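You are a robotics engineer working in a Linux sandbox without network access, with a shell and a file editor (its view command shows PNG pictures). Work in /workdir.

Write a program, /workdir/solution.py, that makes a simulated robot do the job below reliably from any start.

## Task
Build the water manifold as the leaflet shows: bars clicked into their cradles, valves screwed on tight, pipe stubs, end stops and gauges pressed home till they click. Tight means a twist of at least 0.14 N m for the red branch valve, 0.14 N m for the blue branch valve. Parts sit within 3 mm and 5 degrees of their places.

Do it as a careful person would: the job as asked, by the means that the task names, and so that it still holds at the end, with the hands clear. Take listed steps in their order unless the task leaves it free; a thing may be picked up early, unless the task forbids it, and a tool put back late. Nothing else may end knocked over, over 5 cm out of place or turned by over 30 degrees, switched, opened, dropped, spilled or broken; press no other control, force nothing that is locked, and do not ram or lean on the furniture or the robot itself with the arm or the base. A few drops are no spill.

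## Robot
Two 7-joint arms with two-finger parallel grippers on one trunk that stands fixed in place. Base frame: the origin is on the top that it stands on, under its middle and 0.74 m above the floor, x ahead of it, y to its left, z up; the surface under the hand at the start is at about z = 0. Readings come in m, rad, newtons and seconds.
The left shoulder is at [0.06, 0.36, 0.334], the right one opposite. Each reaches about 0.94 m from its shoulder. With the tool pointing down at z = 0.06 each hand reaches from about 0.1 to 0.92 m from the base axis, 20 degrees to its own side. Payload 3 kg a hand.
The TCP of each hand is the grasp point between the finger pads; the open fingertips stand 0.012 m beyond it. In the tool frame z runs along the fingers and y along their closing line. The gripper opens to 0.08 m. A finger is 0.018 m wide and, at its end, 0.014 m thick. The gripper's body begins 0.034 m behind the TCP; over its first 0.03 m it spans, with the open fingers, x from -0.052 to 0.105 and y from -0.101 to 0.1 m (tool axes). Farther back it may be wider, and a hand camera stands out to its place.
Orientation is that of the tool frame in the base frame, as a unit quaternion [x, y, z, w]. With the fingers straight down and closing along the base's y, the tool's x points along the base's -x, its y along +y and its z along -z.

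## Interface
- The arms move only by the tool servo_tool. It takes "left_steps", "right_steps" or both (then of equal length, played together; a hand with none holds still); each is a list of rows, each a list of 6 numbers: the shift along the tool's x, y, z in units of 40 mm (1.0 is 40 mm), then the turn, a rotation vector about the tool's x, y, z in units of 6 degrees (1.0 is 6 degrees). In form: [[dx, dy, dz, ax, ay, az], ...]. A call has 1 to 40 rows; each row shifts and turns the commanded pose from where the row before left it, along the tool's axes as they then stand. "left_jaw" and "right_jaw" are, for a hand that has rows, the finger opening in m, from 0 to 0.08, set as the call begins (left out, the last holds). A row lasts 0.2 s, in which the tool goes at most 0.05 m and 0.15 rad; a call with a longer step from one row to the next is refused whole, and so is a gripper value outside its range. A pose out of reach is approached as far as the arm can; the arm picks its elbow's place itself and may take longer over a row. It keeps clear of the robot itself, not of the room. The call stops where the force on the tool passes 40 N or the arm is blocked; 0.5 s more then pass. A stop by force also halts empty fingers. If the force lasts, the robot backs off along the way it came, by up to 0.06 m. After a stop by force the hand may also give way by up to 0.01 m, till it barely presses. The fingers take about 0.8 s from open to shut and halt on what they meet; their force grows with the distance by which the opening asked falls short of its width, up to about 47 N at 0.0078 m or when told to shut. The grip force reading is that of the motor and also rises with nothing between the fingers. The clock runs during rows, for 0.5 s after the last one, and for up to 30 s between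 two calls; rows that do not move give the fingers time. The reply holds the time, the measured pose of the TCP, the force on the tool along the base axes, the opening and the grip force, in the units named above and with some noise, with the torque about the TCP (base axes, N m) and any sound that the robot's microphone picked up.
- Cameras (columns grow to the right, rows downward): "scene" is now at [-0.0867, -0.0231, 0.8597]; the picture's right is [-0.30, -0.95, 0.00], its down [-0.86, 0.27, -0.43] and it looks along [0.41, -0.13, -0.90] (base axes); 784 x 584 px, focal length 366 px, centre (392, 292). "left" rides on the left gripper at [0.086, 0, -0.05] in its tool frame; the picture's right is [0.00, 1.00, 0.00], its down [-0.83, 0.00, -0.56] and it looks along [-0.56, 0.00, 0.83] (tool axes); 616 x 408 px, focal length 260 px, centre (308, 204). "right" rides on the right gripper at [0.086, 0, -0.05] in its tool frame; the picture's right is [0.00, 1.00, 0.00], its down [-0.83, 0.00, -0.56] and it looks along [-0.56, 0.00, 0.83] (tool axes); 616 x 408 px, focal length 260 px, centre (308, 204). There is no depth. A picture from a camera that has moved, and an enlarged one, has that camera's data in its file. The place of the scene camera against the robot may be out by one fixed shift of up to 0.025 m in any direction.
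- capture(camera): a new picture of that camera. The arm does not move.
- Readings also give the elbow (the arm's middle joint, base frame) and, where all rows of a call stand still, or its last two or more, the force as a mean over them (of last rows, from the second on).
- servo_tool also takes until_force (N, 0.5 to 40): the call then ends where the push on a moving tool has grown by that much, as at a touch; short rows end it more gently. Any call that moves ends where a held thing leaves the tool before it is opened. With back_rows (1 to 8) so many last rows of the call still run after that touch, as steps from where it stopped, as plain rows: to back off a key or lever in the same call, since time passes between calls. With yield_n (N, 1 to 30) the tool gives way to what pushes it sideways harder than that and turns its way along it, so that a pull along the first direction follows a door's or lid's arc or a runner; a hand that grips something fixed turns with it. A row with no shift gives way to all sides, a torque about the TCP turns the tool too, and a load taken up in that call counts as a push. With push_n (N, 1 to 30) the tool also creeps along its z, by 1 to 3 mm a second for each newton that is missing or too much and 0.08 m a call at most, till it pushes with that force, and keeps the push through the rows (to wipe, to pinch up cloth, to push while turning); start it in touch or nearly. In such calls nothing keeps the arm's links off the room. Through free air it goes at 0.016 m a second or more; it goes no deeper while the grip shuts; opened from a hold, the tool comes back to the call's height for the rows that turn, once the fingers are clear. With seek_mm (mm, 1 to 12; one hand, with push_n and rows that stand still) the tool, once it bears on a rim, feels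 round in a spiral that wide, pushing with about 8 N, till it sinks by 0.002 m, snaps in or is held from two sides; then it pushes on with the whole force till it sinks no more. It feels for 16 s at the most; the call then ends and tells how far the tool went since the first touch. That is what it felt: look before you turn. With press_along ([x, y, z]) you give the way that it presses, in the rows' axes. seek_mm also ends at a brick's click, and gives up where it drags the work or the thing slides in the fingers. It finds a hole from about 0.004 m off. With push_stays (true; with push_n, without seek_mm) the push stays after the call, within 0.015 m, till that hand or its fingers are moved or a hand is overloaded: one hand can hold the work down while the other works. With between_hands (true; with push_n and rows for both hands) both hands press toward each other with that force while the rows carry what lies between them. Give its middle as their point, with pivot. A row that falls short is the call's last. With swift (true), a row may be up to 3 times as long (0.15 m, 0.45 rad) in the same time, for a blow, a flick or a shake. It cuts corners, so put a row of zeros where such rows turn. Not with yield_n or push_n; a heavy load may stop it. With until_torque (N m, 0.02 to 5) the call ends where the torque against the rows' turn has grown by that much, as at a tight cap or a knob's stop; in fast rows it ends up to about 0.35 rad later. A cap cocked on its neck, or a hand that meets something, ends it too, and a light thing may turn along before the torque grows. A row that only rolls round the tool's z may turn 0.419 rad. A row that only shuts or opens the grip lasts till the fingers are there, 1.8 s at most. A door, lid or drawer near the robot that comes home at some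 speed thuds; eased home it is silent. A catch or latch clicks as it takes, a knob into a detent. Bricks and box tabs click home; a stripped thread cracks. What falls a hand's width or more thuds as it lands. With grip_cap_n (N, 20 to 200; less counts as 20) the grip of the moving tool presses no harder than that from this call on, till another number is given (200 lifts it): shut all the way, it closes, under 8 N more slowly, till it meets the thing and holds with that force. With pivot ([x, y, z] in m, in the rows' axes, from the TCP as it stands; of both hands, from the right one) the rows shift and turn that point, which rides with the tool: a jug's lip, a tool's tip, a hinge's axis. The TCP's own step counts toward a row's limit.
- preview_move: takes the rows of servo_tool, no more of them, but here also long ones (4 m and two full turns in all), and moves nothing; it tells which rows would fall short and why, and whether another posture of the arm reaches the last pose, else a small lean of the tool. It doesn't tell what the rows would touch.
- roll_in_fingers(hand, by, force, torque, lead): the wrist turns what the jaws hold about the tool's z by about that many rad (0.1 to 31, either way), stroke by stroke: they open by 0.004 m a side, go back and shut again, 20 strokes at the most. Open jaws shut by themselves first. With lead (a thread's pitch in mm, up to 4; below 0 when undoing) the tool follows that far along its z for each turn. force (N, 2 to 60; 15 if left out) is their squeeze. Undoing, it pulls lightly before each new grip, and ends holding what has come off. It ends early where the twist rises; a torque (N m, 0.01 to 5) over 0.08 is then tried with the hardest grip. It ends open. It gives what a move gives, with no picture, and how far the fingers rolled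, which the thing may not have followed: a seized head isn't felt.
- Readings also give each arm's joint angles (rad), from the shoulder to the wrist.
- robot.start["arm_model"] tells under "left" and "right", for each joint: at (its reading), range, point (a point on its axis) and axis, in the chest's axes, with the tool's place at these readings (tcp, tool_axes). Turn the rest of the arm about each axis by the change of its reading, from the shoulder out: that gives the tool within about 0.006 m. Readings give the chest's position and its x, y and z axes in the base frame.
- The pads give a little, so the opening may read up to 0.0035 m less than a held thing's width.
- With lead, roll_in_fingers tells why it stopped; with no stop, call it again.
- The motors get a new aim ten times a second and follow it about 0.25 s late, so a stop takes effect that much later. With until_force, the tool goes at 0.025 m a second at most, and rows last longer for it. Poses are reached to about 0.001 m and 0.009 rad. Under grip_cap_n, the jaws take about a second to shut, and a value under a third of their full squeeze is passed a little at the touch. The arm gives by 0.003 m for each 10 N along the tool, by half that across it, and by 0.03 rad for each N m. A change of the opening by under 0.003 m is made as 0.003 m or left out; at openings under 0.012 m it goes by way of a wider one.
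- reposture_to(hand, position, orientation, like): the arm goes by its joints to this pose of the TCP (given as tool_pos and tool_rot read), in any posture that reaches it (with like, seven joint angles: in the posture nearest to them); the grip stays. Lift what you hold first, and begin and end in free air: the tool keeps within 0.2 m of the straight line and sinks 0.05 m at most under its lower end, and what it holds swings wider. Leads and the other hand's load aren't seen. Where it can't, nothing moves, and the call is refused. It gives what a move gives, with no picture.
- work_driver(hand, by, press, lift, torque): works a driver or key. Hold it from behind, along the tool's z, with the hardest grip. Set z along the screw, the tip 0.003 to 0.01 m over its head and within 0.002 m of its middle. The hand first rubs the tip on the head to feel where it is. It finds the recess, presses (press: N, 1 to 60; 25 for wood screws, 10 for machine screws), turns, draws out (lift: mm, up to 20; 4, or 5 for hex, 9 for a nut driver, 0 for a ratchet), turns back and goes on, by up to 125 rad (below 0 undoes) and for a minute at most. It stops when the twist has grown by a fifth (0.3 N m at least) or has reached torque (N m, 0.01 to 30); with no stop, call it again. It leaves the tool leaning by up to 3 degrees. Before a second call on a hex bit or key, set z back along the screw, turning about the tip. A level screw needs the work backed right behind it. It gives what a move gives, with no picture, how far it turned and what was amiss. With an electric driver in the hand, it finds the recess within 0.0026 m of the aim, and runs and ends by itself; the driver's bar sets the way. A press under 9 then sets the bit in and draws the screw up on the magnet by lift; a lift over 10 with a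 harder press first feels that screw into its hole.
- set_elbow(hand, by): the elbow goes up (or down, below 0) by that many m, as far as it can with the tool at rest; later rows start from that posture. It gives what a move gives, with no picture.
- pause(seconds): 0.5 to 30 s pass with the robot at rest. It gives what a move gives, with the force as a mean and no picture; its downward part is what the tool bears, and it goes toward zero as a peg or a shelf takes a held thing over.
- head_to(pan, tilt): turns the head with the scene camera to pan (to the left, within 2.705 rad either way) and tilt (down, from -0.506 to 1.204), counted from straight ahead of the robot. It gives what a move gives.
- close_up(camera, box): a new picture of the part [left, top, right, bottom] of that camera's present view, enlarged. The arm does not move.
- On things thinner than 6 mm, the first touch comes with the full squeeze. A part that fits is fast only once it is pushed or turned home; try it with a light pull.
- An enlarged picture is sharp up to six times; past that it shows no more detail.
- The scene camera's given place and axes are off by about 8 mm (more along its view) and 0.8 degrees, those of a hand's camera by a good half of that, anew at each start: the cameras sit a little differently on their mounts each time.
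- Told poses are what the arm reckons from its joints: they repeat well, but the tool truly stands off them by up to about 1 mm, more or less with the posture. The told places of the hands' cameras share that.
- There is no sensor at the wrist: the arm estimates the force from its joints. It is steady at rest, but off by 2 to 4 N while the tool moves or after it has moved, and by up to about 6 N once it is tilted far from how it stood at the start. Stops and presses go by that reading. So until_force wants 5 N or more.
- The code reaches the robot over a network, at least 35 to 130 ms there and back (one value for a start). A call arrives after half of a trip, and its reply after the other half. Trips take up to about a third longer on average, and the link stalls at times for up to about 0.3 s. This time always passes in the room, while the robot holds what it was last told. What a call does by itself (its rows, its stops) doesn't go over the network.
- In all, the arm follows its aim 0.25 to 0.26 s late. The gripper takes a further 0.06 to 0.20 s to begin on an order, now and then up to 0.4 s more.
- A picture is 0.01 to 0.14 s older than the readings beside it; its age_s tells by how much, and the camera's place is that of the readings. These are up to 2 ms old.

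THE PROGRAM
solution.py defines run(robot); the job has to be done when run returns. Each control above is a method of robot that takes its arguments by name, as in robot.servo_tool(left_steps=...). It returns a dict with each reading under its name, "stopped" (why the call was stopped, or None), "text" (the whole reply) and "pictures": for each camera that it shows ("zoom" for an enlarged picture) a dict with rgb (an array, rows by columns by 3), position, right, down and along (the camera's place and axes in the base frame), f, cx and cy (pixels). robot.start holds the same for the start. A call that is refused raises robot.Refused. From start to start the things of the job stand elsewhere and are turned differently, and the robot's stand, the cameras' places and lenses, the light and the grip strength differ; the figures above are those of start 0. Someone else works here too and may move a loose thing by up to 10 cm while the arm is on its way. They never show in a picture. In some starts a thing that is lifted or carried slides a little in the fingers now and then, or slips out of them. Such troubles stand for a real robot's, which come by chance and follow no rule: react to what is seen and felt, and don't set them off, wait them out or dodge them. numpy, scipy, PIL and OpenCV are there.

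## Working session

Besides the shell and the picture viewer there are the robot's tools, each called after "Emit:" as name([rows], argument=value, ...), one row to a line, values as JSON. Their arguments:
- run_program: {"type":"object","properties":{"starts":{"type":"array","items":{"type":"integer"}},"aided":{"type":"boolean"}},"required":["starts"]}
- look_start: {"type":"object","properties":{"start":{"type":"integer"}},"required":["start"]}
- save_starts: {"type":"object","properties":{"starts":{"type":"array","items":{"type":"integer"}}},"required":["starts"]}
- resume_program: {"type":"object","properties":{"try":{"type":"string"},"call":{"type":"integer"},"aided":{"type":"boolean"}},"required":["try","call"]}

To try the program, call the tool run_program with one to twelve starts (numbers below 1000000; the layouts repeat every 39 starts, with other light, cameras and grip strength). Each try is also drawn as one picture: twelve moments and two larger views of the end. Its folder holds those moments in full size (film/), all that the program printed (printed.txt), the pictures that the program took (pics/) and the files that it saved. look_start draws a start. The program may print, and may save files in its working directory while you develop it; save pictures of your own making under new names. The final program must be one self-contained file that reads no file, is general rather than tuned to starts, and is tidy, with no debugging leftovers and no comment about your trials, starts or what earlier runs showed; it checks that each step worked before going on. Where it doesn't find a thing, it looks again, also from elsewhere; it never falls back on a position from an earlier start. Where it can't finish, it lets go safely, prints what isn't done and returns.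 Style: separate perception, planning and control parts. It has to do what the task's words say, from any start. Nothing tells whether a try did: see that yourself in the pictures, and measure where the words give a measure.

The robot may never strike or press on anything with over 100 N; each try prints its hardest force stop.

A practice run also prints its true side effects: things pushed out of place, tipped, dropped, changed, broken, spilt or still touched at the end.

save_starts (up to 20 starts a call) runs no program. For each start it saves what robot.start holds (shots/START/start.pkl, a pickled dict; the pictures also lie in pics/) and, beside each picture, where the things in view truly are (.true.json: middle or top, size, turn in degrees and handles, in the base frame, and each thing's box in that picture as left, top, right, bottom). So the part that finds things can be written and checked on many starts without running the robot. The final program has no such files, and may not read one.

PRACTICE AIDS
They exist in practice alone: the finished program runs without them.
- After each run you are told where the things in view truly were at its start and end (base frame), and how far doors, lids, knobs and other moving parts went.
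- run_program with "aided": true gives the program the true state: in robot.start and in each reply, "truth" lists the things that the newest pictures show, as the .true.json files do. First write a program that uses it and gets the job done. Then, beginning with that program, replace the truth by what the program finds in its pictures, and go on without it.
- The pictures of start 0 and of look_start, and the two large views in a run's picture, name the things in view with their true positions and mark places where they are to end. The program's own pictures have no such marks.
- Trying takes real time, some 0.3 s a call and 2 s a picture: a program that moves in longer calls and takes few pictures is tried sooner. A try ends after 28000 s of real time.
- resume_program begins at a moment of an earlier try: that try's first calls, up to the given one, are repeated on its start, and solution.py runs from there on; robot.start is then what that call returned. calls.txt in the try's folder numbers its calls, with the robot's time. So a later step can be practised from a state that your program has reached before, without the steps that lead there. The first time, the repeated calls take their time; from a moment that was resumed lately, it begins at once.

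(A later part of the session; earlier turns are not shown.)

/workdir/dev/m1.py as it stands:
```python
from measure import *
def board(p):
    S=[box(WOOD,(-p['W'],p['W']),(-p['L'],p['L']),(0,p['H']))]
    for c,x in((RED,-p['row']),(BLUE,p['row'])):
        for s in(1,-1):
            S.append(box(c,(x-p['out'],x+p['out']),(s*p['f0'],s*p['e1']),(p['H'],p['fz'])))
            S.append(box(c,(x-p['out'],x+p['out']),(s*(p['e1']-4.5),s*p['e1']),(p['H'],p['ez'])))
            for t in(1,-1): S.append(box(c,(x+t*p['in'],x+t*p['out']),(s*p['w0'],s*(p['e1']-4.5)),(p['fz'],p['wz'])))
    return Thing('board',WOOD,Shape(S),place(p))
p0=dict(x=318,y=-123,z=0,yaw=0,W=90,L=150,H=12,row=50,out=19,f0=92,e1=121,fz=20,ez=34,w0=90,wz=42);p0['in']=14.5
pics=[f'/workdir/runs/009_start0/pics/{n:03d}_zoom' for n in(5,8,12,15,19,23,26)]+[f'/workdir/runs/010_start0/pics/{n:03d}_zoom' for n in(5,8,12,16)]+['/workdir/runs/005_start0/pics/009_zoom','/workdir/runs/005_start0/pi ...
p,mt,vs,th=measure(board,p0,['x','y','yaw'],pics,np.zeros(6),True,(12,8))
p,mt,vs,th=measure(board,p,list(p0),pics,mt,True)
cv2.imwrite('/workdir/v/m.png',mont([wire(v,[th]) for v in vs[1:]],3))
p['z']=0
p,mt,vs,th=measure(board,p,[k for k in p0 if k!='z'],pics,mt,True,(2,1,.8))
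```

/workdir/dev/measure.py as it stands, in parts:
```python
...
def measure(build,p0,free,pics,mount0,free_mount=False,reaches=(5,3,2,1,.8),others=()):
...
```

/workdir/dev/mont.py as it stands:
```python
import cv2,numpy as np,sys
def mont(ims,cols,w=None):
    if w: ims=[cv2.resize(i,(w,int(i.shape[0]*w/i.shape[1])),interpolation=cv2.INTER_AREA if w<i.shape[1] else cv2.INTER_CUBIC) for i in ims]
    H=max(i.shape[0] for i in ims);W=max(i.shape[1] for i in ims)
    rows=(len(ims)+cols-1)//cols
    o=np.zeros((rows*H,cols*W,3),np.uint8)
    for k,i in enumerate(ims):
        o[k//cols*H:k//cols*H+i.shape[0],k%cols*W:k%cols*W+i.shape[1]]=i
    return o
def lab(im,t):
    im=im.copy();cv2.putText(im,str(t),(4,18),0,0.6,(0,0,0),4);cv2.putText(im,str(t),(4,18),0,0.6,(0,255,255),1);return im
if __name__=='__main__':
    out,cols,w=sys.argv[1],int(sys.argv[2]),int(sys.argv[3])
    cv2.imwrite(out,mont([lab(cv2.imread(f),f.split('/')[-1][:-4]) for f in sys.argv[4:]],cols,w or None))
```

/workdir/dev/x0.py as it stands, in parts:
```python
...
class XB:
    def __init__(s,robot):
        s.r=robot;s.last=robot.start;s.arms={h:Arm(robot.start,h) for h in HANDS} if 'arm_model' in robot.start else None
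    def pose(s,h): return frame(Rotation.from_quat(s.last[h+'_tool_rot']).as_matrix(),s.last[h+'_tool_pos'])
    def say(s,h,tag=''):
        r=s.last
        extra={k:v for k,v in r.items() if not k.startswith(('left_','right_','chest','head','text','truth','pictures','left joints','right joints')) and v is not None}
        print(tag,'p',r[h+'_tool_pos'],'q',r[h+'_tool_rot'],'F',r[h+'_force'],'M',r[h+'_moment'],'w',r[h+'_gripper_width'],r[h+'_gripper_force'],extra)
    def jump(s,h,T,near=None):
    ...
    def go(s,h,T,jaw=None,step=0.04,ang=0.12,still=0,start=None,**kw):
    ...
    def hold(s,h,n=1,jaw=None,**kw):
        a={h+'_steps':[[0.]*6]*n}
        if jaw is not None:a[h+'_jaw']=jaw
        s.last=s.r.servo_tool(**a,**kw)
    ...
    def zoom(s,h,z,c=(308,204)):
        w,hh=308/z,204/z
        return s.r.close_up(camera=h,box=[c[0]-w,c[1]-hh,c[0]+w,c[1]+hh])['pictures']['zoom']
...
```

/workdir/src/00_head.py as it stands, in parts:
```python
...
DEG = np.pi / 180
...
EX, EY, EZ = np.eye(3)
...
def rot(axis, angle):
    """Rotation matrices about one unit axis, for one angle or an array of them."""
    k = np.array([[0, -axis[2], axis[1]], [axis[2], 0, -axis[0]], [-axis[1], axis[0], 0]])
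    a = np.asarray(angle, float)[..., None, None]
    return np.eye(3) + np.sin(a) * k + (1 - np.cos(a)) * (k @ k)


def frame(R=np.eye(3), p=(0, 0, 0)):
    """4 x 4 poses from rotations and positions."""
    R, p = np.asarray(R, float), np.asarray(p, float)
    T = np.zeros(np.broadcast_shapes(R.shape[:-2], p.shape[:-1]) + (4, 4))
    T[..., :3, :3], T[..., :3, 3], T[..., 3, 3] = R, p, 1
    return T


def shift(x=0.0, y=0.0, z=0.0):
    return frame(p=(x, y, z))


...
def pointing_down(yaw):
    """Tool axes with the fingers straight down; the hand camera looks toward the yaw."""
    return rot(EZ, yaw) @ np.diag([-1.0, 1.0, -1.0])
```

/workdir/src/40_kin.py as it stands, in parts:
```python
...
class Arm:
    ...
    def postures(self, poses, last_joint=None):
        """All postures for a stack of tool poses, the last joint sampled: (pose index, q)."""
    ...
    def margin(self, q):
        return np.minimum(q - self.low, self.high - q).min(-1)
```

View /workdir/v/m.png

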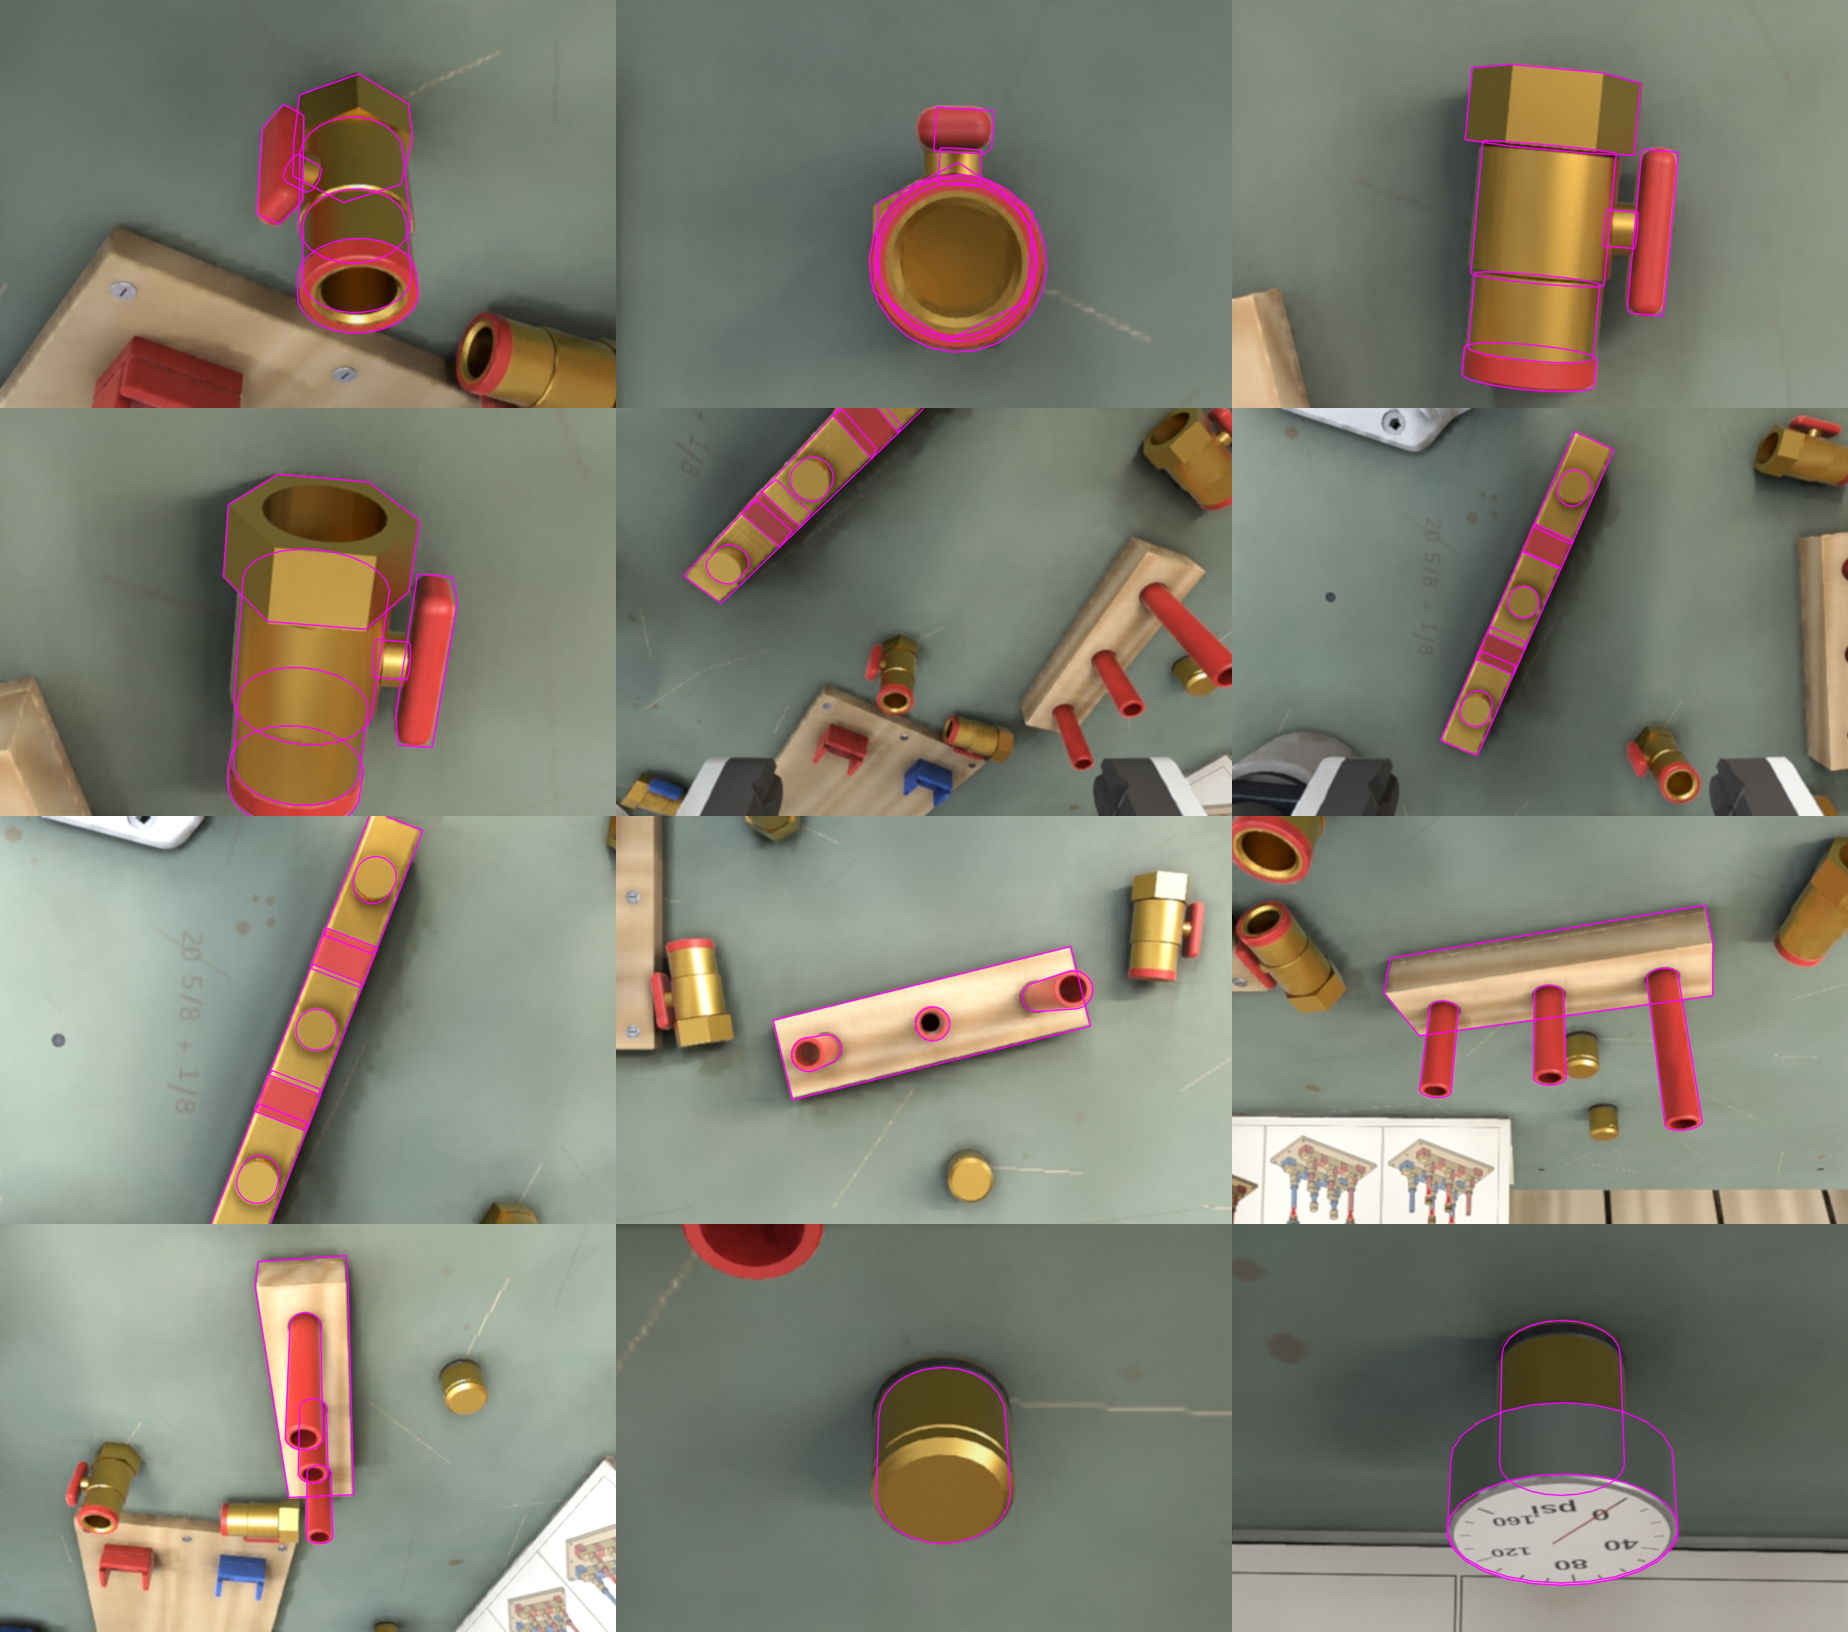

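```bash
cd /workdir
cat >> dev/x0.py <<'E'
    def txt(s,tag=''):
        t=s.last['text'];print('>>',tag,' | '.join(l for l in t.split('\n') if not l.startswith(('right','chest','head','left_joint','left_elbow','left joints')))[:900])
def D(x,y,z,yaw=0.): return frame(pointing_down(yaw*DEG),[x,y,z])
E
cat > dev/e4.py <<'E'
def run(robot):
    b=XB(robot);h='left'
    b.jump('right',D(0.25,-0.65,0.4,-57))
    b.jump(h,D(0.1505,0.171,0.15,-107.4))
    b.go(h,D(0.1505,0.171,0.016,-107.4),jaw=0.05,step=0.03,still=2);b.say(h,'down')
    b.hold(h,1,0.0);b.txt('grip')
    b.go(h,D(0.1505,0.171,0.14,-107.4),still=3);b.say(h,'up');b.zoom(h,1)
    b.go(h,D(0.269,-0.150,0.14,-90));b.go(h,D(0.269,-0.150,0.06,-90),still=3);b.say(h,'over');b.zoom(h,1)
    b.go(h,D(0.269,-0.150,0.03,-90),until_force=6);b.txt('touch');b.zoom(h,1)
    for n in (8,15,22,30):
        b.hold(h,8,push_n=n);b.txt('push%d'%n)
    b.zoom(h,1)
    b.hold(h,1,0.05);b.say(h,'open')
    b.go(h,D(0.269,-0.150,0.16,-90))
    b.go(h,D(0.2645,0.068,0.16,-90));b.go(h,D(0.2645,0.068,0.057,-90),still=2,jaw=0.045)
    b.hold(h,1,0.0);b.txt('grip valve')
    b.go(h,D(0.2645,0.068,0.16,-90),still=3);b.say(h,'up');b.zoom(h,1)
    b.go(h,D(0.269,-0.15,0.16,-90));b.go(h,D(0.269,-0.15,0.125,-90),still=3);b.say(h,'over');b.zoom(h,2,(308,260))
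    b.go(h,D(0.269,-0.15,0.10,-90),until_force=6);b.txt('touch');b.zoom(h,2,(308,260))
    b.hold(h,5,push_n=10);b.txt('push');b.zoom(h,2,(308,260))
    for k in range(3):
        b.last=robot.roll_in_fingers(hand=h,by=6.28,force=20,torque=0.2,lead=1.5);b.txt('roll');b.zoom(h,2,(308,260))
E
cat src/00_head.py src/40_kin.py dev/x0.py dev/e4.py > solution.py
```

```text
(no output)
```

Emit:
run_program(starts=[0])

```text
start 0: the program ran to its end; ended at 67 s after 36 calls; force stops 0; side effects: none; picture: runs/011_start0/film.png
truly, at the start (base frame, m): hot manifold bar middle [0.15, 0.171, 0.02], turned -107.0 degrees; red branch valve middle [0.371, 0.022, 0.014], turned -170.0 degrees; long red pipe stub middle [0.374, 0.219, 0.055], turned -76.0 degrees; pressure gauge middle [0.522, -0.159, 0.02], turned -81.0 degrees; red branch valve middle [0.259, 0.068, 0.029], turned -90.0 degrees; short red pipe stub middle [0.388, 0.16, 0.04], turned -76.0 degrees; end stop middle [0.476, 0.183, 0.013], turned -71.0 degrees; red branch valve middle [0.334, 0.294, 0.014], turned -5.0 degrees; short red pipe stub middle [0.402, 0.102, 0.04], turned -76.0 degrees; end stop middle [0.592, 0.208, 0.013], turned -99.0 degrees; cold manifold bar middle [0.302, -0.477, 0.02], turned -72.0 degrees; blue branch valve middle [0.143, -0.232, 0.014], turned -10.0 degrees; short blue pipe stub middle [0.423, -0.42, 0.04], turned -92.0 degrees; end stop middle [0.498, -0.392, 0.013], turned -95.0 degrees; blue branch valve middle [0.587, -0.538, 0.014], turned 129.0 degrees; short blue pipe stub middle [0.422, -0.48, 0.04], turned -92.0 degrees
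truly, at the end (base frame, m): hot manifold bar middle [0.211, 0.016, 0.02], turned -99.0 degrees; long red pipe stub middle [0.374, 0.219, 0.055], turned -76.0 degrees; pressure gauge middle [0.522, -0.159, 0.02], turned -81.0 degrees; red branch valve middle [0.325, 0.011, 0.025], turned 157.0 degrees; short red pipe stub middle [0.388, 0.16, 0.04], turned -76.0 degrees; end stop middle [0.476, 0.183, 0.013], turned -71.0 degrees; end stop middle [0.592, 0.208, 0.013], turned -99.0 degrees; cold manifold bar middle [0.302, -0.477, 0.02], turned -72.0 degrees; blue branch valve middle [0.143, -0.232, 0.014], turned -10.0 degrees; short blue pipe stub middle [0.423, -0.42, 0.04], turned -92.0 degrees; end stop middle [0.498, -0.392, 0.013], turned -95.0 degrees; blue branch valve middle [0.587, -0.538, 0.014], turned 129.0 degrees; short blue pipe stub middle [0.422, -0.48, 0.04], turned -92.0 degrees; end stop middle [0.552, -0.341, 0.013], turned -69.0 degrees; long blue pipe stub middle [0.42, -0.54, 0.055], turned -92.0 degrees; pressure gauge middle [0.42, -0.693, 0.02], turned -57.0 degrees
t: 32.4 | left_tool_pos: [0.2647, 0.0676, 0.0569] | left_tool_rot: [0.706, 0.708, 0.002, 0.001] | left_force: [-0.1, -1.0, 0.5] | left_mean force: [-0.36, -1.04, 0.41] | left_moment: [0.11, -0.23, 0.09] | left_gripper_width: 0.0244 | left_gripper_force: 46.6
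up p [0.264, 0.069, 0.1173] q [0.706, 0.708, 0.001, 0.003] F [-0.3, -0.9, -2.0] M [0.17, -0.19, -0.15] w 0.0244 46.8 {'t': 33.4, 'left hand out of reach, approached as far as the arm can': 'row 2 (row 2: joint 6, 7 at its end (1 is at the shoulder); short by 0.008 m and 0.0 rad)'}
over p [0.2644, 0.0531, 0.116] q [0.709, 0.705, -0.001, 0.009] F [-0.7, 1.1, -1.8] M [0.02, -0.12, -0.02] w 0.0244 46.6 {'t': 35.1, 'left hand out of reach, approached as far as the arm can': 'row 1 (row 1: joint 6, 7 at its end (1 is at the shoulder); short by 0.025 m and 0.017 rad)'}
>> touch t: 36.1 | left_tool_pos: [0.2636, 0.0423, 0.1136] | left_tool_rot: [0.709, 0.705, -0.003, 0.015] | left_force: [0.7, 0.7, -1.2] | left_moment: [-0.19, 0.17, 0.21] | left_gripper_width: 0.0244 | left_gripper_force: 47.4 | left hand out of reach, approached as far as the arm can: row 1 (row 1: joint 6, 7 at its end (1 is at the shoulder); short by 0.024 m and 0.017 rad)
>> push t: 37.8 | left_tool_pos: [0.2644, 0.0419, 0.0996] | left_tool_rot: [0.709, 0.705, -0.003, 0.015] | left_force: [-1.4, 0.0, 0.6] | left_mean force: [-0.5, -0.05, -0.18] | left_moment: [0.2, -0.14, 0.22] | left_gripper_width: 0.0244 | left_gripper_force: 47.0
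>> roll t: 62.3 | left_tool_pos: [0.2649, 0.042, 0.0953] | left_tool_rot: [0.938, -0.346, 0.012, 0.009] | left_force: [-0.9, -0.4, 0.4] | left_mean force: [-0.86, -0.35, 0.38] | left_moment: [0.07, -0.14, 0.16] | left_gripper_width: 0.0 | left_gripper_force: 9.1 | fingers rolled: 5.411 | strokes: 2 | stopped: the grip shut on nothing
>> roll t: 64.5 | left_tool_pos: [0.2649, 0.042, 0.0953] | left_tool_rot: [0.938, -0.346, 0.012, 0.009] | left_force: [-0.8, -0.3, 0.4] | left_mean force: [-0.86, -0.36, 0.38] | left_moment: [0.07, -0.14, 0.16] | left_gripper_width: 0.0 | left_gripper_force: 9.4 | fingers rolled: 0.0 | strokes: 0 | stopped: the jaws are shut, and hold nothing
>> roll t: 66.6 | left_tool_pos: [0.2649, 0.042, 0.0953] | left_tool_rot: [0.938, -0.346, 0.012, 0.009] | left_force: [-0.9, -0.3, 0.3] | left_mean force: [-0.85, -0.35, 0.38] | left_moment: [0.07, -0.14, 0.17] | left_gripper_width: 0.0 | left_gripper_force: 9.5 | fingers rolled: 0.0 | strokes: 0 | stopped: the jaws are shut, and hold nothing
```

```bash
cd /workdir && cut -c1-330 runs/011_start0/printed.txt | head -14; head -c 1500 runs/011_start0/calls.txt; python3 - <<'E'
import pickle
s=pickle.load(open('/workdir/shots/0/start.pkl','rb'))
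print(s['arm_model']['left']['range'],s['arm_model']['left']['at']);print(s['text'][:1500])
E
```

```text
down p [0.1505, 0.1699, 0.0367] q [0.806, 0.592, -0.001, 0.0] F [0.4, -0.6, 0.1] M [0.1, 0.05, 0.18] w 0.0501 0.1 {'t': 8.8, 'left hand out of reach, approached as far as the arm can': 'row 5 (row 5: joint 3 at its end (1 is at the shoulder); short by 0.021 m and 0.0 rad)'}
>> grip t: 10.4 | left_tool_pos: [0.1502, 0.17, 0.0366] | left_tool_rot: [0.807, 0.591, -0.001, 0.0] | left_force: [-0.1, 0.0, -0.1] | left_mean force: [0.09, -0.36, 0.02] | left_moment: [-0.02, 0.13, 0.11] | left_gripper_width: 0.0277 | left_gripper_force: 47.1
up p [0.1511, 0.1708, 0.1407] q [0.806, 0.592, -0.002, -0.001] F [0.2, 1.0, -6.4] M [-0.07, 0.09, -0.07] w 0.0277 46.7 {'t': 13.1}
over p [0.2013, 0.0385, 0.1276] q [0.767, 0.641, -0.002, 0.014] F [-0.8, 0.9, -4.5] M [-0.16, -0.09, 0.0] w 0.0277 46.8 {'t': 15.7, 'left hand out of reach, approached as far as the arm can': 'row 1 (row 1: joint 6, 7 at its end (1 is at the shoulder); short by 0.011 m and 0.017 rad)'}
>> touch t: 17.3 | left_tool_pos: [0.2087, 0.0175, 0.116] | left_tool_rot: [0.761, 0.648, -0.002, 0.014] | left_force: [-1.0, 1.2, -4.4] | left_moment: [-0.08, 0.02, 0.07] | left_gripper_width: 0.0277 | left_gripper_force: 46.9 | left hand out of reach, approached as far as the arm can: row 1 (row 1: joint 6, 7 at its end (1 is 
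>> push8 t: 19.6 | left_tool_pos: [0.2089, 0.0174, 0.0977] | left_tool_rot: [0.761, 0.648, -0.002, 0.014] | left_force: [0.1, 0.3, -5.4] | left_mean force: [-0.46, -0.15, -5.13] | left_moment: [0.0, -0.1, -0.01] | left_gripper_width: 0.0277 | left_gripper_force: 47.2
>> push15 t: 21.8 | left_tool_pos: [0.2103, 0.0168, 0.0608] | left_tool_rot: [0.761, 0.648, -0.002, 0.014] | left_force: [-0.1, 0.2, -5.5] | left_mean force: [-0.1, -0.75, -5.39] | left_moment: [-0.02, 0.06, 0.06] | left_gripper_width: 0.0277 | left_gripper_force: 46.6
>> push22 t: 23.9 | left_tool_pos: [0.2107, 0.0157, 0.0365] | left_tool_rot: [0.761, 0.649, -0.003, 0.011] | left_force: [-0.6, 2.5, 14.8] | left_mean force: [-0.33, 0.61, 3.58] | left_moment: [0.02, 0.1, 0.04] | left_gripper_width: 0.0277 | left_gripper_force: 46.8
>> push30 t: 26.1 | left_tool_pos: [0.2105, 0.0154, 0.0355] | left_tool_rot: [0.761, 0.649, -0.004, 0.013] | left_force: [-1.3, 4.2, 24.2] | left_mean force: [0.04, 3.4, 23.45] | left_moment: [0.04, -0.02, 0.19] | left_gripper_width: 0.0277 | left_gripper_force: 46.7
open p [0.2106, 0.0155, 0.0355] q [0.761, 0.649, -0.004, 0.012] F [-0.8, -0.1, 0.4] M [0.1, -0.18, 0.09] w 0.0496 0.1 {'t': 27.9}
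>> grip valve t: 32.4 | left_tool_pos: [0.2647, 0.0676, 0.0569] | left_tool_rot: [0.706, 0.708, 0.002, 0.001] | left_force: [-0.1, -1.0, 0.5] | left_mean force: [-0.36, -1.04, 0.41] | left_moment: [0.11, -0.23, 0.09] | left_gripper_width: 0.0244 | left_gripper_force: 46.6
up p [0.264, 0.069, 0.1173] q [0.706, 0.708, 0.001, 0.003] F [-0.3, -0.9, -2.0] M [0.17, -0.19, -0.15] w 0.0244 46.8 {'t': 33.4, 'left hand out of reach, approached as far as the arm can': 'row 2 (row 2: joint 6, 7 at its end (1 is at the shoulder); short by 0.008 m and 0.0 rad)'}
over p [0.2644, 0.0531, 0.116] q [0.709, 0.705, -0.001, 0.009] F [-0.7, 1.1, -1.8] M [0.02, -0.12, -0.02] w 0.0244 46.6 {'t': 35.1, 'left hand out of reach, approached as far as the arm can': 'row 1 (row 1: joint 6, 7 at its end (1 is at the shoulder); short by 0.025 m and 0.017 rad)'}
>> touch t: 36.1 | left_tool_pos: [0.2636, 0.0423, 0.1136] | left_tool_rot: [0.709, 0.705, -0.003, 0.015] | left_force: [0.7, 0.7, -1.2] | left_moment: [-0.19, 0.17, 0.21] | left_gripper_width: 0.0244 | left_gripper_force: 47.4 | left hand out of reach, approached as far as the arm can: row 1 (row 1: joint 6, 7 at its end (1 is 
1 1.9 s reposture_to
2 6.4 s reposture_to
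3 8.8 s servo_tool
4 10.4 s servo_tool
5 13.1 s servo_tool
6 13.2 s close_up
7 14.9 s servo_tool
8 15.7 s servo_tool
9 15.8 s close_up
10 17.3 s servo_tool
11 17.4 s close_up
12 19.6 s servo_tool
13 21.8 s servo_tool
14 23.9 s servo_tool
15 26.1 s servo_tool
16 26.2 s close_up
17 27.9 s servo_tool
18 28.9 s servo_tool
19 29.9 s servo_tool
20 31.2 s servo_tool
21 32.4 s servo_tool
22 33.4 s servo_tool
23 33.4 s close_up
24 34.3 s servo_tool
25 35.1 s servo_tool
26 35.1 s close_up
27 36.1 s servo_tool
28 36.2 s close_up
29 37.8 s servo_tool
30 37.9 s close_up
31 62.3 s roll_in_fingers
32 62.4 s close_up
33 64.5 s roll_in_fingers
34 64.5 s close_up
35 66.6 s roll_in_fingers
36 66.7 s close_up
[[-2.86234, 2.86234], [-1.72788, 1.72788], [-2.86234, 2.86234], [0.10472, 3.03687], [-2.86234, 2.86234], [-0.57596, 3.12414], [-3.64774, 2.07694]] [0.55554, 0.07889, 0.0733, 1.96768, -0.00646, 1.09519, 0.63181]
t: 0.0
left_tool_pos: [0.5249, 0.0234, 0.3331]
left_tool_rot: [0.0, 1.0, 0.0, 0.0]
left_force: [0.0, 0.0, 0.0]
left_moment: [0.0, 0.0, 0.0]
left_gripper_width: 0.0801
left_gripper_force: 0.0
left_joint angles: [0.555, 0.079, 0.073, 1.967, -0.007, 1.094, 0.632]
left_elbow: [0.148, 0.299, 0.6429]
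right_tool_pos: [0.5204, -0.4174, 0.3089]
right_tool_rot: [-0.001, 1.0, 0.001, 0.0]
right_force: [0.0, 0.0, 0.0]
right_moment: [0.0, 0.0, 0.0]
right_gripper_width: 0.0801
right_gripper_force: 0.1
right_joint angles: [-0.127, -0.223, 0.003, 2.382, 0.003, 0.983, -0.129]
right_elbow: [0.0708, -0.3611, 0.6601]
chest position: [0.0, -0.0001, 0.3339]
chest axes: [[1.0, 0.0004, 0.0], [-0.0004, 1.0, 0.0], [0.0, 0.0, 1.0]]
head pan, tilt: [-0.305, 1.124]
```

View /workdir/runs/011_start0/film.png

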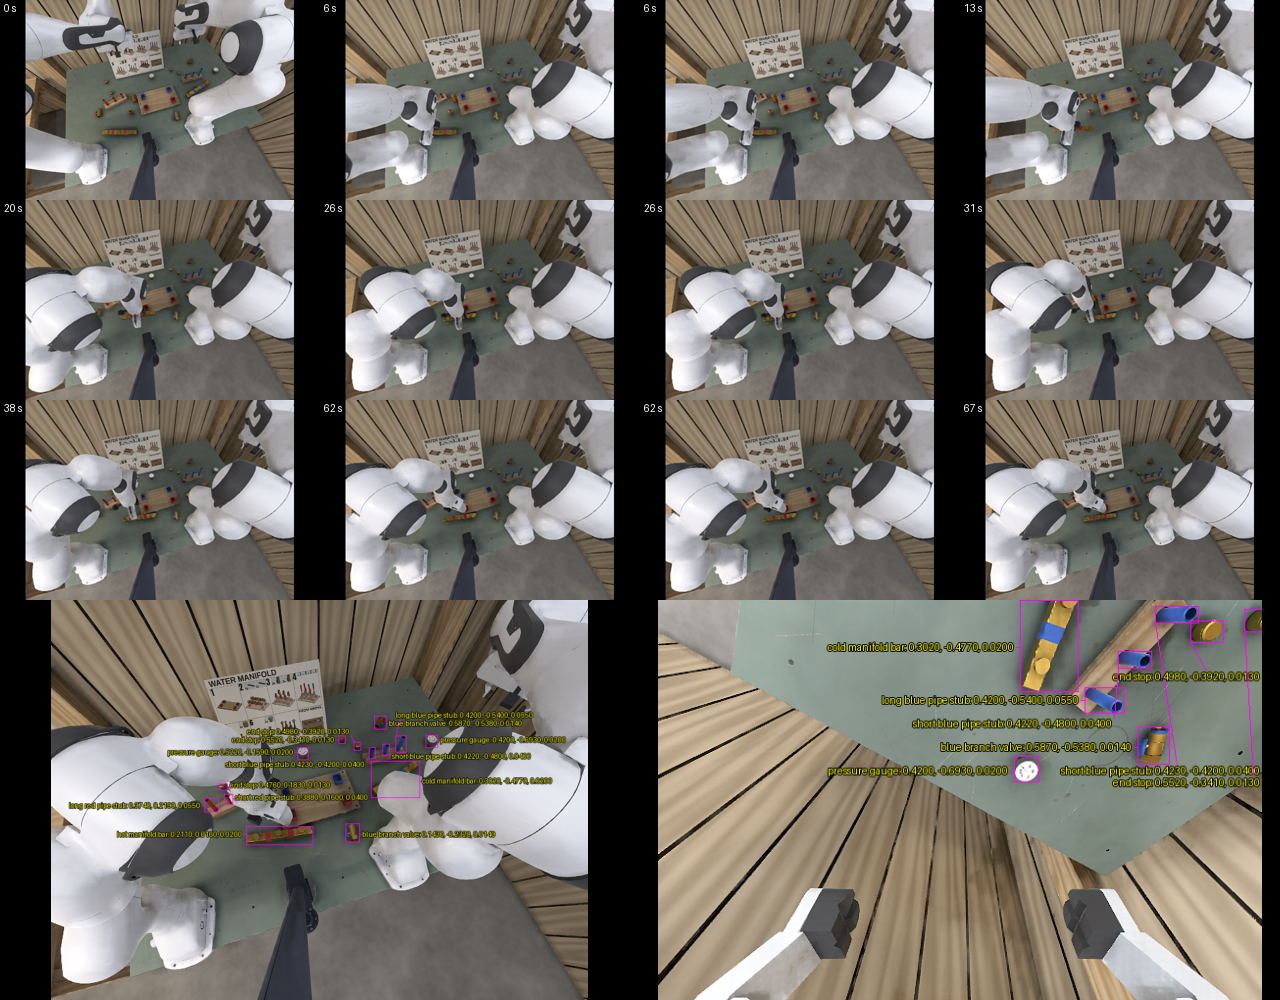

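```bash
cd /workdir
python3 - <<'E'
s=open('/workdir/dev/x0.py').read()
s=s.replace("def D(x,y,z","""    def over(s,h,T,up=0.1):
        A=s.arms[h];U=shift(z=up)@T
        i,Q=A.postures(T[None]);i,P=A.postures(U[None])
        c=.3*Q[:,2]**2+.3*Q[:,4]**2+.1*Q[:,0]**2-A.margin(Q).clip(0,.4)*10
        q=Q[c.argmin()];p=P[(((P-q)**2).sum(1)-A.margin(P).clip(0,.3)).argmin()]
        print('posture',q.round(2),p.round(2))
        s.last=s.r.reposture_to(hand=h,position=U[:3,3].tolist(),orientation=Rotation.from_matrix(U[:3,:3]).as_quat().tolist(),like=p.tolist())
        if s.last['stopped']: print('STOP',s.last['stopped'])
    def up(s,h,dz,**kw): s.go(h,shift(z=dz)@s.pose(h),**kw)
    def z(s,h): return s.last[h+'_tool_pos'][2]
def D(x,y,z""")
s=s.replace("""        t=s.last['text'];print('>>',tag,' | '.join(l for l in t.split('\\n') if not l.startswith(('right','chest','head','left_joint','left_elbow','left joints')))[:900])""","""        t=s.last['text'];print('>>',tag,t.replace('\\n','|').replace('left_','').replace('right_','').replace('tool_','').replace('gripper_','').replace(', ',',')[:900])""")
s=s.replace("b=XB","b=XB").replace("print('>>',tag,t.replace","t='\\n'.join(l for l in t.split('\\n') if not any(k in l for k in('chest','head pan','joint angles','elbow','joints allow','tool_rot')) and not l.startswith(s.other));print('>>',tag,t.replace")
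s=s.replace("s.r=robot;","s.other='right';s.r=robot;")
open('/workdir/dev/x0.py','w').write(s)
E
cat > dev/e4.py <<'E'
def run(robot):
    b=XB(robot);h='right';b.other='left'
    b.jump('left',D(0.4,0.65,0.4,57))
    T=D(0.1505,0.171,0.016,72.6);b.over(h,T,0.2)
    b.go(h,T,jaw=0.05,step=0.03,still=2);b.say(h,'down')
    b.hold(h,1,0.0);b.txt('grip')
    b.up(h,.2,still=3);b.say(h,'up');b.zoom(h,1)
    b.jump(h,D(0.25,0.,0.25,80));b.jump(h,D(0.25,-0.3,0.45,0));
    b.jump(h,D(0.3,0.1,0.2,90));b.go(h,D(0.3,0.1,0.2,90))
E
cat > dev/e4.py <<'E'
def run(robot):
    b=XB(robot);h='left'
    b.jump('right',D(0.25,-0.65,0.4,-57))
    T=frame(rot(EZ,-107.4*DEG)@rot(EY,25*DEG)@pointing_down(0),[0.1505,0.171,0.018]);b.over(h,T,0.12)
    b.go(h,T,jaw=0.05,step=0.03,still=2);b.say(h,'down')
    b.hold(h,1,0.0);b.txt('grip')
    b.up(h,.15,still=3);b.say(h,'up');b.zoom(h,1)
    T=frame(rot(EZ,-90*DEG)@rot(EY,25*DEG)@pointing_down(0),[0.269,-0.15,0.038]);b.over(h,T,0.15)
    b.go(h,shift(z=0.024)@T,still=3);b.say(h,'over');b.zoom(h,1)
    b.go(h,shift(z=-0.004)@T,until_force=8);b.txt('touch');b.zoom(h,1)
    down=(T[:3,:3].T@-EZ).tolist()
    for n in (8,15,22,30):
        b.hold(h,8,push_n=n,press_along=down);b.txt('push%d'%n)
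    b.zoom(h,1)
    b.hold(h,1,0.05);b.say(h,'open')
    b.up(h,.15)
    T=D(0.2645,0.068,0.057,-90);b.over(h,T);b.go(h,T,still=2,jaw=0.045)
    b.hold(h,1,0.0);b.txt('grip valve')
    b.up(h,.12,still=3);b.say(h,'up');b.zoom(h,1)
    T=D(0.269,-0.15,0.125,-45);b.over(h,T,.05);b.go(h,T,still=3);b.say(h,'over');b.zoom(h,2,(308,260))
    b.up(h,-.025,until_force=6);b.txt('touch');b.zoom(h,2,(308,260))
    b.hold(h,5,push_n=10);b.txt('push');b.zoom(h,2,(308,260))
    for k in range(3):
        b.last=robot.roll_in_fingers(hand=h,by=6.28,force=20,torque=0.2,lead=1.5);b.txt('roll');b.zoom(h,2,(308,260))
E
cat src/00_head.py src/40_kin.py dev/x0.py dev/e4.py > solution.py
python3 dev/mont.py v/m.png 3 616 runs/006_start0/pics/01[359]*.png runs/006_start0/pics/02[035]*.png
```

```text
(no output)
```

Emit:
run_program(starts=[0])

```text
start 0: the program crashed; ended at 2 s after 2 calls; force stops 0; side effects: none; picture: runs/012_start0/film.png
truly, at the start (base frame, m): hot manifold bar middle [0.15, 0.171, 0.02], turned -107.0 degrees; red branch valve middle [0.371, 0.022, 0.014], turned -170.0 degrees; long red pipe stub middle [0.374, 0.219, 0.055], turned -76.0 degrees; pressure gauge middle [0.522, -0.159, 0.02], turned -81.0 degrees; red branch valve middle [0.259, 0.068, 0.029], turned -90.0 degrees; short red pipe stub middle [0.388, 0.16, 0.04], turned -76.0 degrees; end stop middle [0.476, 0.183, 0.013], turned -71.0 degrees; red branch valve middle [0.334, 0.294, 0.014], turned -5.0 degrees; short red pipe stub middle [0.402, 0.102, 0.04], turned -76.0 degrees; end stop middle [0.592, 0.208, 0.013], turned -99.0 degrees; cold manifold bar middle [0.302, -0.477, 0.02], turned -72.0 degrees; blue branch valve middle [0.143, -0.232, 0.014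], turned -10.0 degrees; short blue pipe stub middle [0.423, -0.42, 0.04], turned -92.0 degrees; end stop middle [0.498, -0.392, 0.013], turned -95.0 degrees; blue branch valve middle [0.587, -0.538, 0.014], turned 129.0 degrees; short blue pipe stub middle [0.422, -0.48, 0.04], turned -92.0 degrees
truly, at the end (base frame, m): hot manifold bar middle [0.15, 0.171, 0.02], turned -107.0 degrees; red branch valve middle [0.371, 0.022, 0.014], turned -170.0 degrees; long red pipe stub middle [0.374, 0.219, 0.055], turned -76.0 degrees; pressure gauge middle [0.522, -0.159, 0.02], turned -81.0 degrees; red branch valve middle [0.259, 0.068, 0.029], turned -90.0 degrees; short red pipe stub middle [0.388, 0.16, 0.04], turned -76.0 degrees; end stop middle [0.476, 0.183, 0.013], turned -71.0 degrees; red branch valve middle [0.334, 0.294, 0.014], turned -5.0 degrees; short red pipe stub middle [0.402, 0.102, 0.04], turned -76.0 degrees; end stop middle [0.592, 0.208, 0.013], turned -99.0 degrees; cold manifold bar middle [0.302, -0.477, 0.02], turned -72.0 degrees; blue branch valve middle [0.143, -0.232, 0.014], turned -10.0 degrees; short blue pipe stub middle [0.423, -0.42, 0.04], turned -92.0 degrees; end stop middle [0.498, -0.392, 0.013], turned -95.0 degrees; blue branch valve middle [0.587, -0.538, 0.014], turned 129.0 degrees; short blue pipe stub middle [0.422, -0.48, 0.04], turned -92.0 degrees
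posture [ 0.4   0.27  0.64  2.93 -1.02  0.56  0.2 ] [-0.84  0.94  1.89  2.98 -1.04  1.42  0.2 ]
Traceback (most recent call last):
  File "solution.py", line 246, in run
    T=frame(rot(EZ,-107.4*DEG)@rot(EY,25*DEG)@pointing_down(0),[0.1505,0.171,0.018]);b.over(h,T,0.12)
                                                                                     ~~~~~~^^^^^^^^^^
  File "solution.py", line 238, in over
    s.last=s.r.reposture_to(hand=h,position=U[:3,3].tolist(),orientation=Rotation.from_matrix(U[:3,:3]).as_quat().tolist(),like=p.tolist())
           ~~~~~~~~~~~~~~~~^^^^^^^^^^^^^^^^^^^^^^^^^^^^^^^^^^^^^^^^^^^^^^^^^^^^^^^^^^^^^^^^^^^^^^^^^^^^^^^^^^^^^^^^^^^^^^^^^^^^^^^^^^^^^^^^
Refused: it found no way there; nothing moved
```

View /workdir/v/m.png

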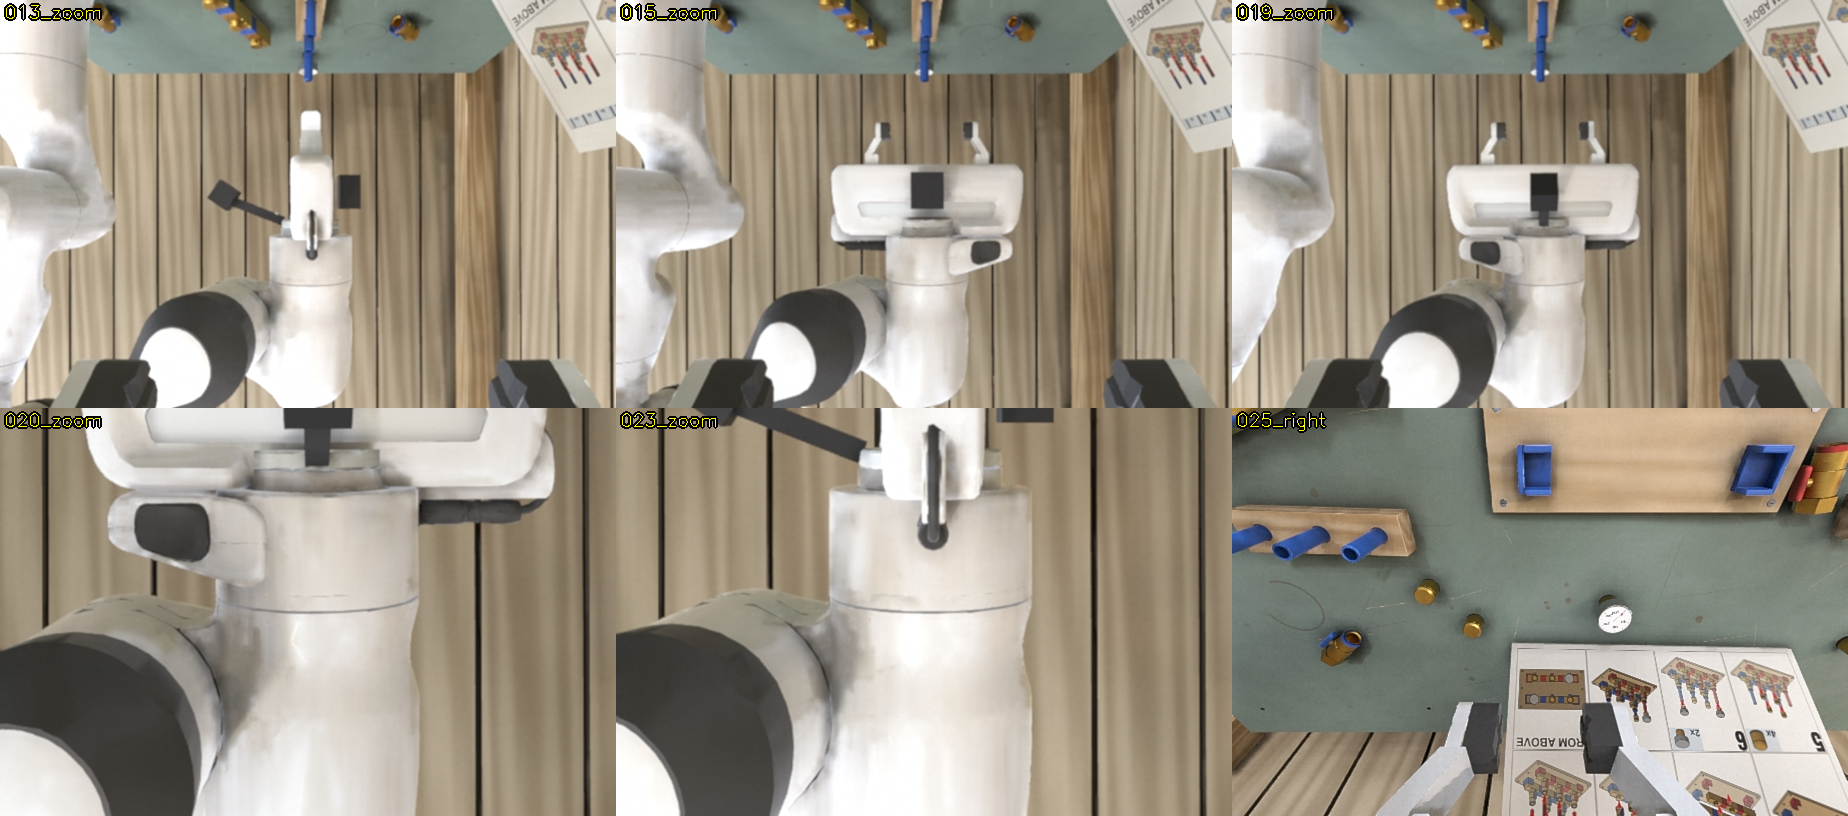

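```bash
cd /workdir && cat runs/006_start0/printed.txt | cut -c1-220 | tail -12; cat runs/006_start0/calls.txt | tr '\n' ';'; ls runs/006_start0; for n in 013 015 019; do cat runs/006_start0/pics/${n}_zoom.json; echo; done; cat runs/006_start0/pics/025_right.json; cat dev/e1.py | tail -22; cat dev/e2.py
```

```text
right_tool_pos: [0.4199, -0.2499, 0.2497]
right_tool_rot: [0.002, 1.0, 0.002, 0.001]
right_force: [0.4, 0.5, -0.9]
right_moment: [-0.24, -0.03, -0.17]
right_gripper_width: 0.0294
right_gripper_force: 0.1
right_joint angles: [0.087, -0.417, 0.216, 2.724, 0.122, 0.827, 0.208]
right_elbow: [0.004, -0.347, 0.6561]
chest position: [0.0, -0.0001, 0.3339]
chest axes: [[1.0, 0.0, 0.0], [0.0, 1.0, 0.0], [0.0, 0.0, 1.0]]
head pan, tilt: [0.002, 1.199] dict_keys([])
16.312925577163696
1 0.1 s preview_move;2 0.1 s preview_move;3 0.2 s preview_move;4 0.3 s preview_move;5 0.3 s preview_move;6 0.4 s preview_move;7 0.5 s preview_move;8 1.8 s reposture_to;9 4.3 s servo_tool;10 8.7 s servo_tool;11 9.7 s pause;12 9.8 s close_up;13 13.2 s servo_tool;14 13.2 s close_up;15 16.6 s servo_tool;16 20.0 s servo_tool;17 20.1 s close_up;18 20.1 s close_up;19 23.5 s servo_tool;20 23.6 s close_up;21 23.6 s capture;22 23.7 s capture;23 23.8 s close_up;24 25.1 s head_to;25 25.1 s capture;calls.txt
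film
film.png
pics
printed.txt
solution.py
{"position": [0.4201, 0.2011, 0.3302], "right": [1.0, 0.0066, 0.0019], "down": [-0.0019, 0.0028, 1.0], "along": [0.0066, -1.0, 0.0028], "f": 416.8, "cx": 308.0, "cy": 204.0, "age_s": 0.028}
{"position": [0.4201, 0.201, 0.3302], "right": [1.0, 0.0066, 0.0019], "down": [-0.002, 0.0028, 1.0], "along": [0.0066, -1.0, 0.0028], "f": 415.2, "cx": 308.0, "cy": 204.0, "age_s": 0.046}
{"position": [0.4202, 0.201, 0.3302], "right": [1.0, 0.0065, 0.0019], "down": [-0.0019, 0.0028, 1.0], "along": [0.0065, -1.0, 0.0028], "f": 415.2, "cx": 308.0, "cy": 204.0, "age_s": 0.038}
{"position": [0.3331, -0.2496, 0.3003], "right": [0.0019, 1.0, 0.0024], "down": [0.8262, -0.0029, 0.5634], "along": [0.5634, 0.0008, -0.8262], "f": 260.5, "cx": 308.0, "cy": 204.0, "age_s": 0.017}    prev('right',[0.4,-0.4,0.1],Rdown(3.0))
    prev('right',[0.1,0.0,0.1],Rdown(0))
    prev('left',[0.2,-0.47,0.02],Rdown(-1.2))
    r=robot.reposture_to(hand='right',position=[0.42,-0.25,0.25],orientation=q(Rdown(0)));b.last=r
    print(r['text'],short(r),time.time()-t)
    # look at right gripper from left hand
    b.go('left',[0.42,0.2,0.35],Rdown(0))
    view(b,'left',[0.42,-0.25,0.33],-1.571,1.571,0.45,1.6)
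    b.go('right',[0.42,-0.25,0.25],Rdown(1.571))
    robot.close_up(camera='left',box=[115,76,501,332])
    b.go('right',[0.42,-0.25,0.25],Rdown(0))
    b.go('right',[0.42,-0.25,0.25],Rdown(-1.571))
    robot.close_up(camera='left',box=[115,76,501,332])
    robot.close_up(camera='left',box=[230,204,386,306])
    b.go('right',[0.42,-0.25,0.25],Rdown(0),jaw=0.03)
    robot.close_up(camera='left',box=[230,204,386,306])
    robot.capture(camera='left')
    robot.capture(camera='right')
    r=robot.close_up(camera='right',box=[200,260,416,400])
    r=robot.head_to(pan=0,tilt=1.2); print(r['text'],r['pictures'].keys())
    robot.capture(camera='scene')
    print(time.time()-t)

import pickle,time
def run(robot):
    t0=time.time()
    st=robot.start; arms={h:Arm(st,h) for h in HANDS}; last=st; log=[]; truth=[]
    def note(r):
        for t in r.get('truth',[]):
            if not any(u['name']==t['name'] and np.linalg.norm(np.subtract(u['centre'],t['centre']))<0.005 for u in truth): truth.append(t)
    note(st)
    CAM=np.array([0.086,0,-0.05])
    def go(h,head,r,z,pitch):
        nonlocal last
        A=arms[h]; R=pointing_down(head)@rot(EY,pitch)
        p=A.shoulder*[1,1,0]+r*flat(head)+z*EZ-R@CAM
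        i,Q=A.postures(frame(R,p)[None])
        c=(Q[:,2]**2+Q[:,4]**2+(Q[:,0]+A.side*head)**2)-A.margin(Q).clip(0,.3)*5
        q=Q[c.argmin()]
        try:
            last=robot.reposture_to(hand=h,position=p.tolist(),orientation=Rotation.from_matrix(R).as_quat().tolist(),like=q.tolist())
            last['stopped'] and print(last['stopped'])
        except robot.Refused as e: print('REFUSED',h,head,e)
        last=robot.pause(seconds=0.5)
    def snap(cam,box=None):
        r=robot.close_up(camera=cam,box=box) if box else robot.capture(camera=cam)
        note(r); log.append((cam,box,{k:v for k,v in last.items() if k.startswith(('left','right'))}))
    for h in HANDS:
        s=arms[h].side
        go(h,s*0.3,0.3,0.5,0.593)
    for h in HANDS:
        s=arms[h].side
        for head,r in ((-0.75,0.42),(0.25,0.42),(1.3,0.27)):
            if head>1 and s*st['head pan, tilt'][0]<-0.1: head,r=0.6,0.3
            go(h,s*head,r,0.5,0.593); snap(h); snap(h,[124,30,492,274])
    robot.head_to(pan=st['head pan, tilt'][0]*0.6,tilt=1.1)
    snap('scene'); snap('scene',[280,60,520,240])
    pickle.dump(dict(log=log,truth=truth,start={k:v for k,v in st.items() if k!='pictures'}),open('survey.pkl','wb'))
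    print(len(truth),time.time()-t0)
```

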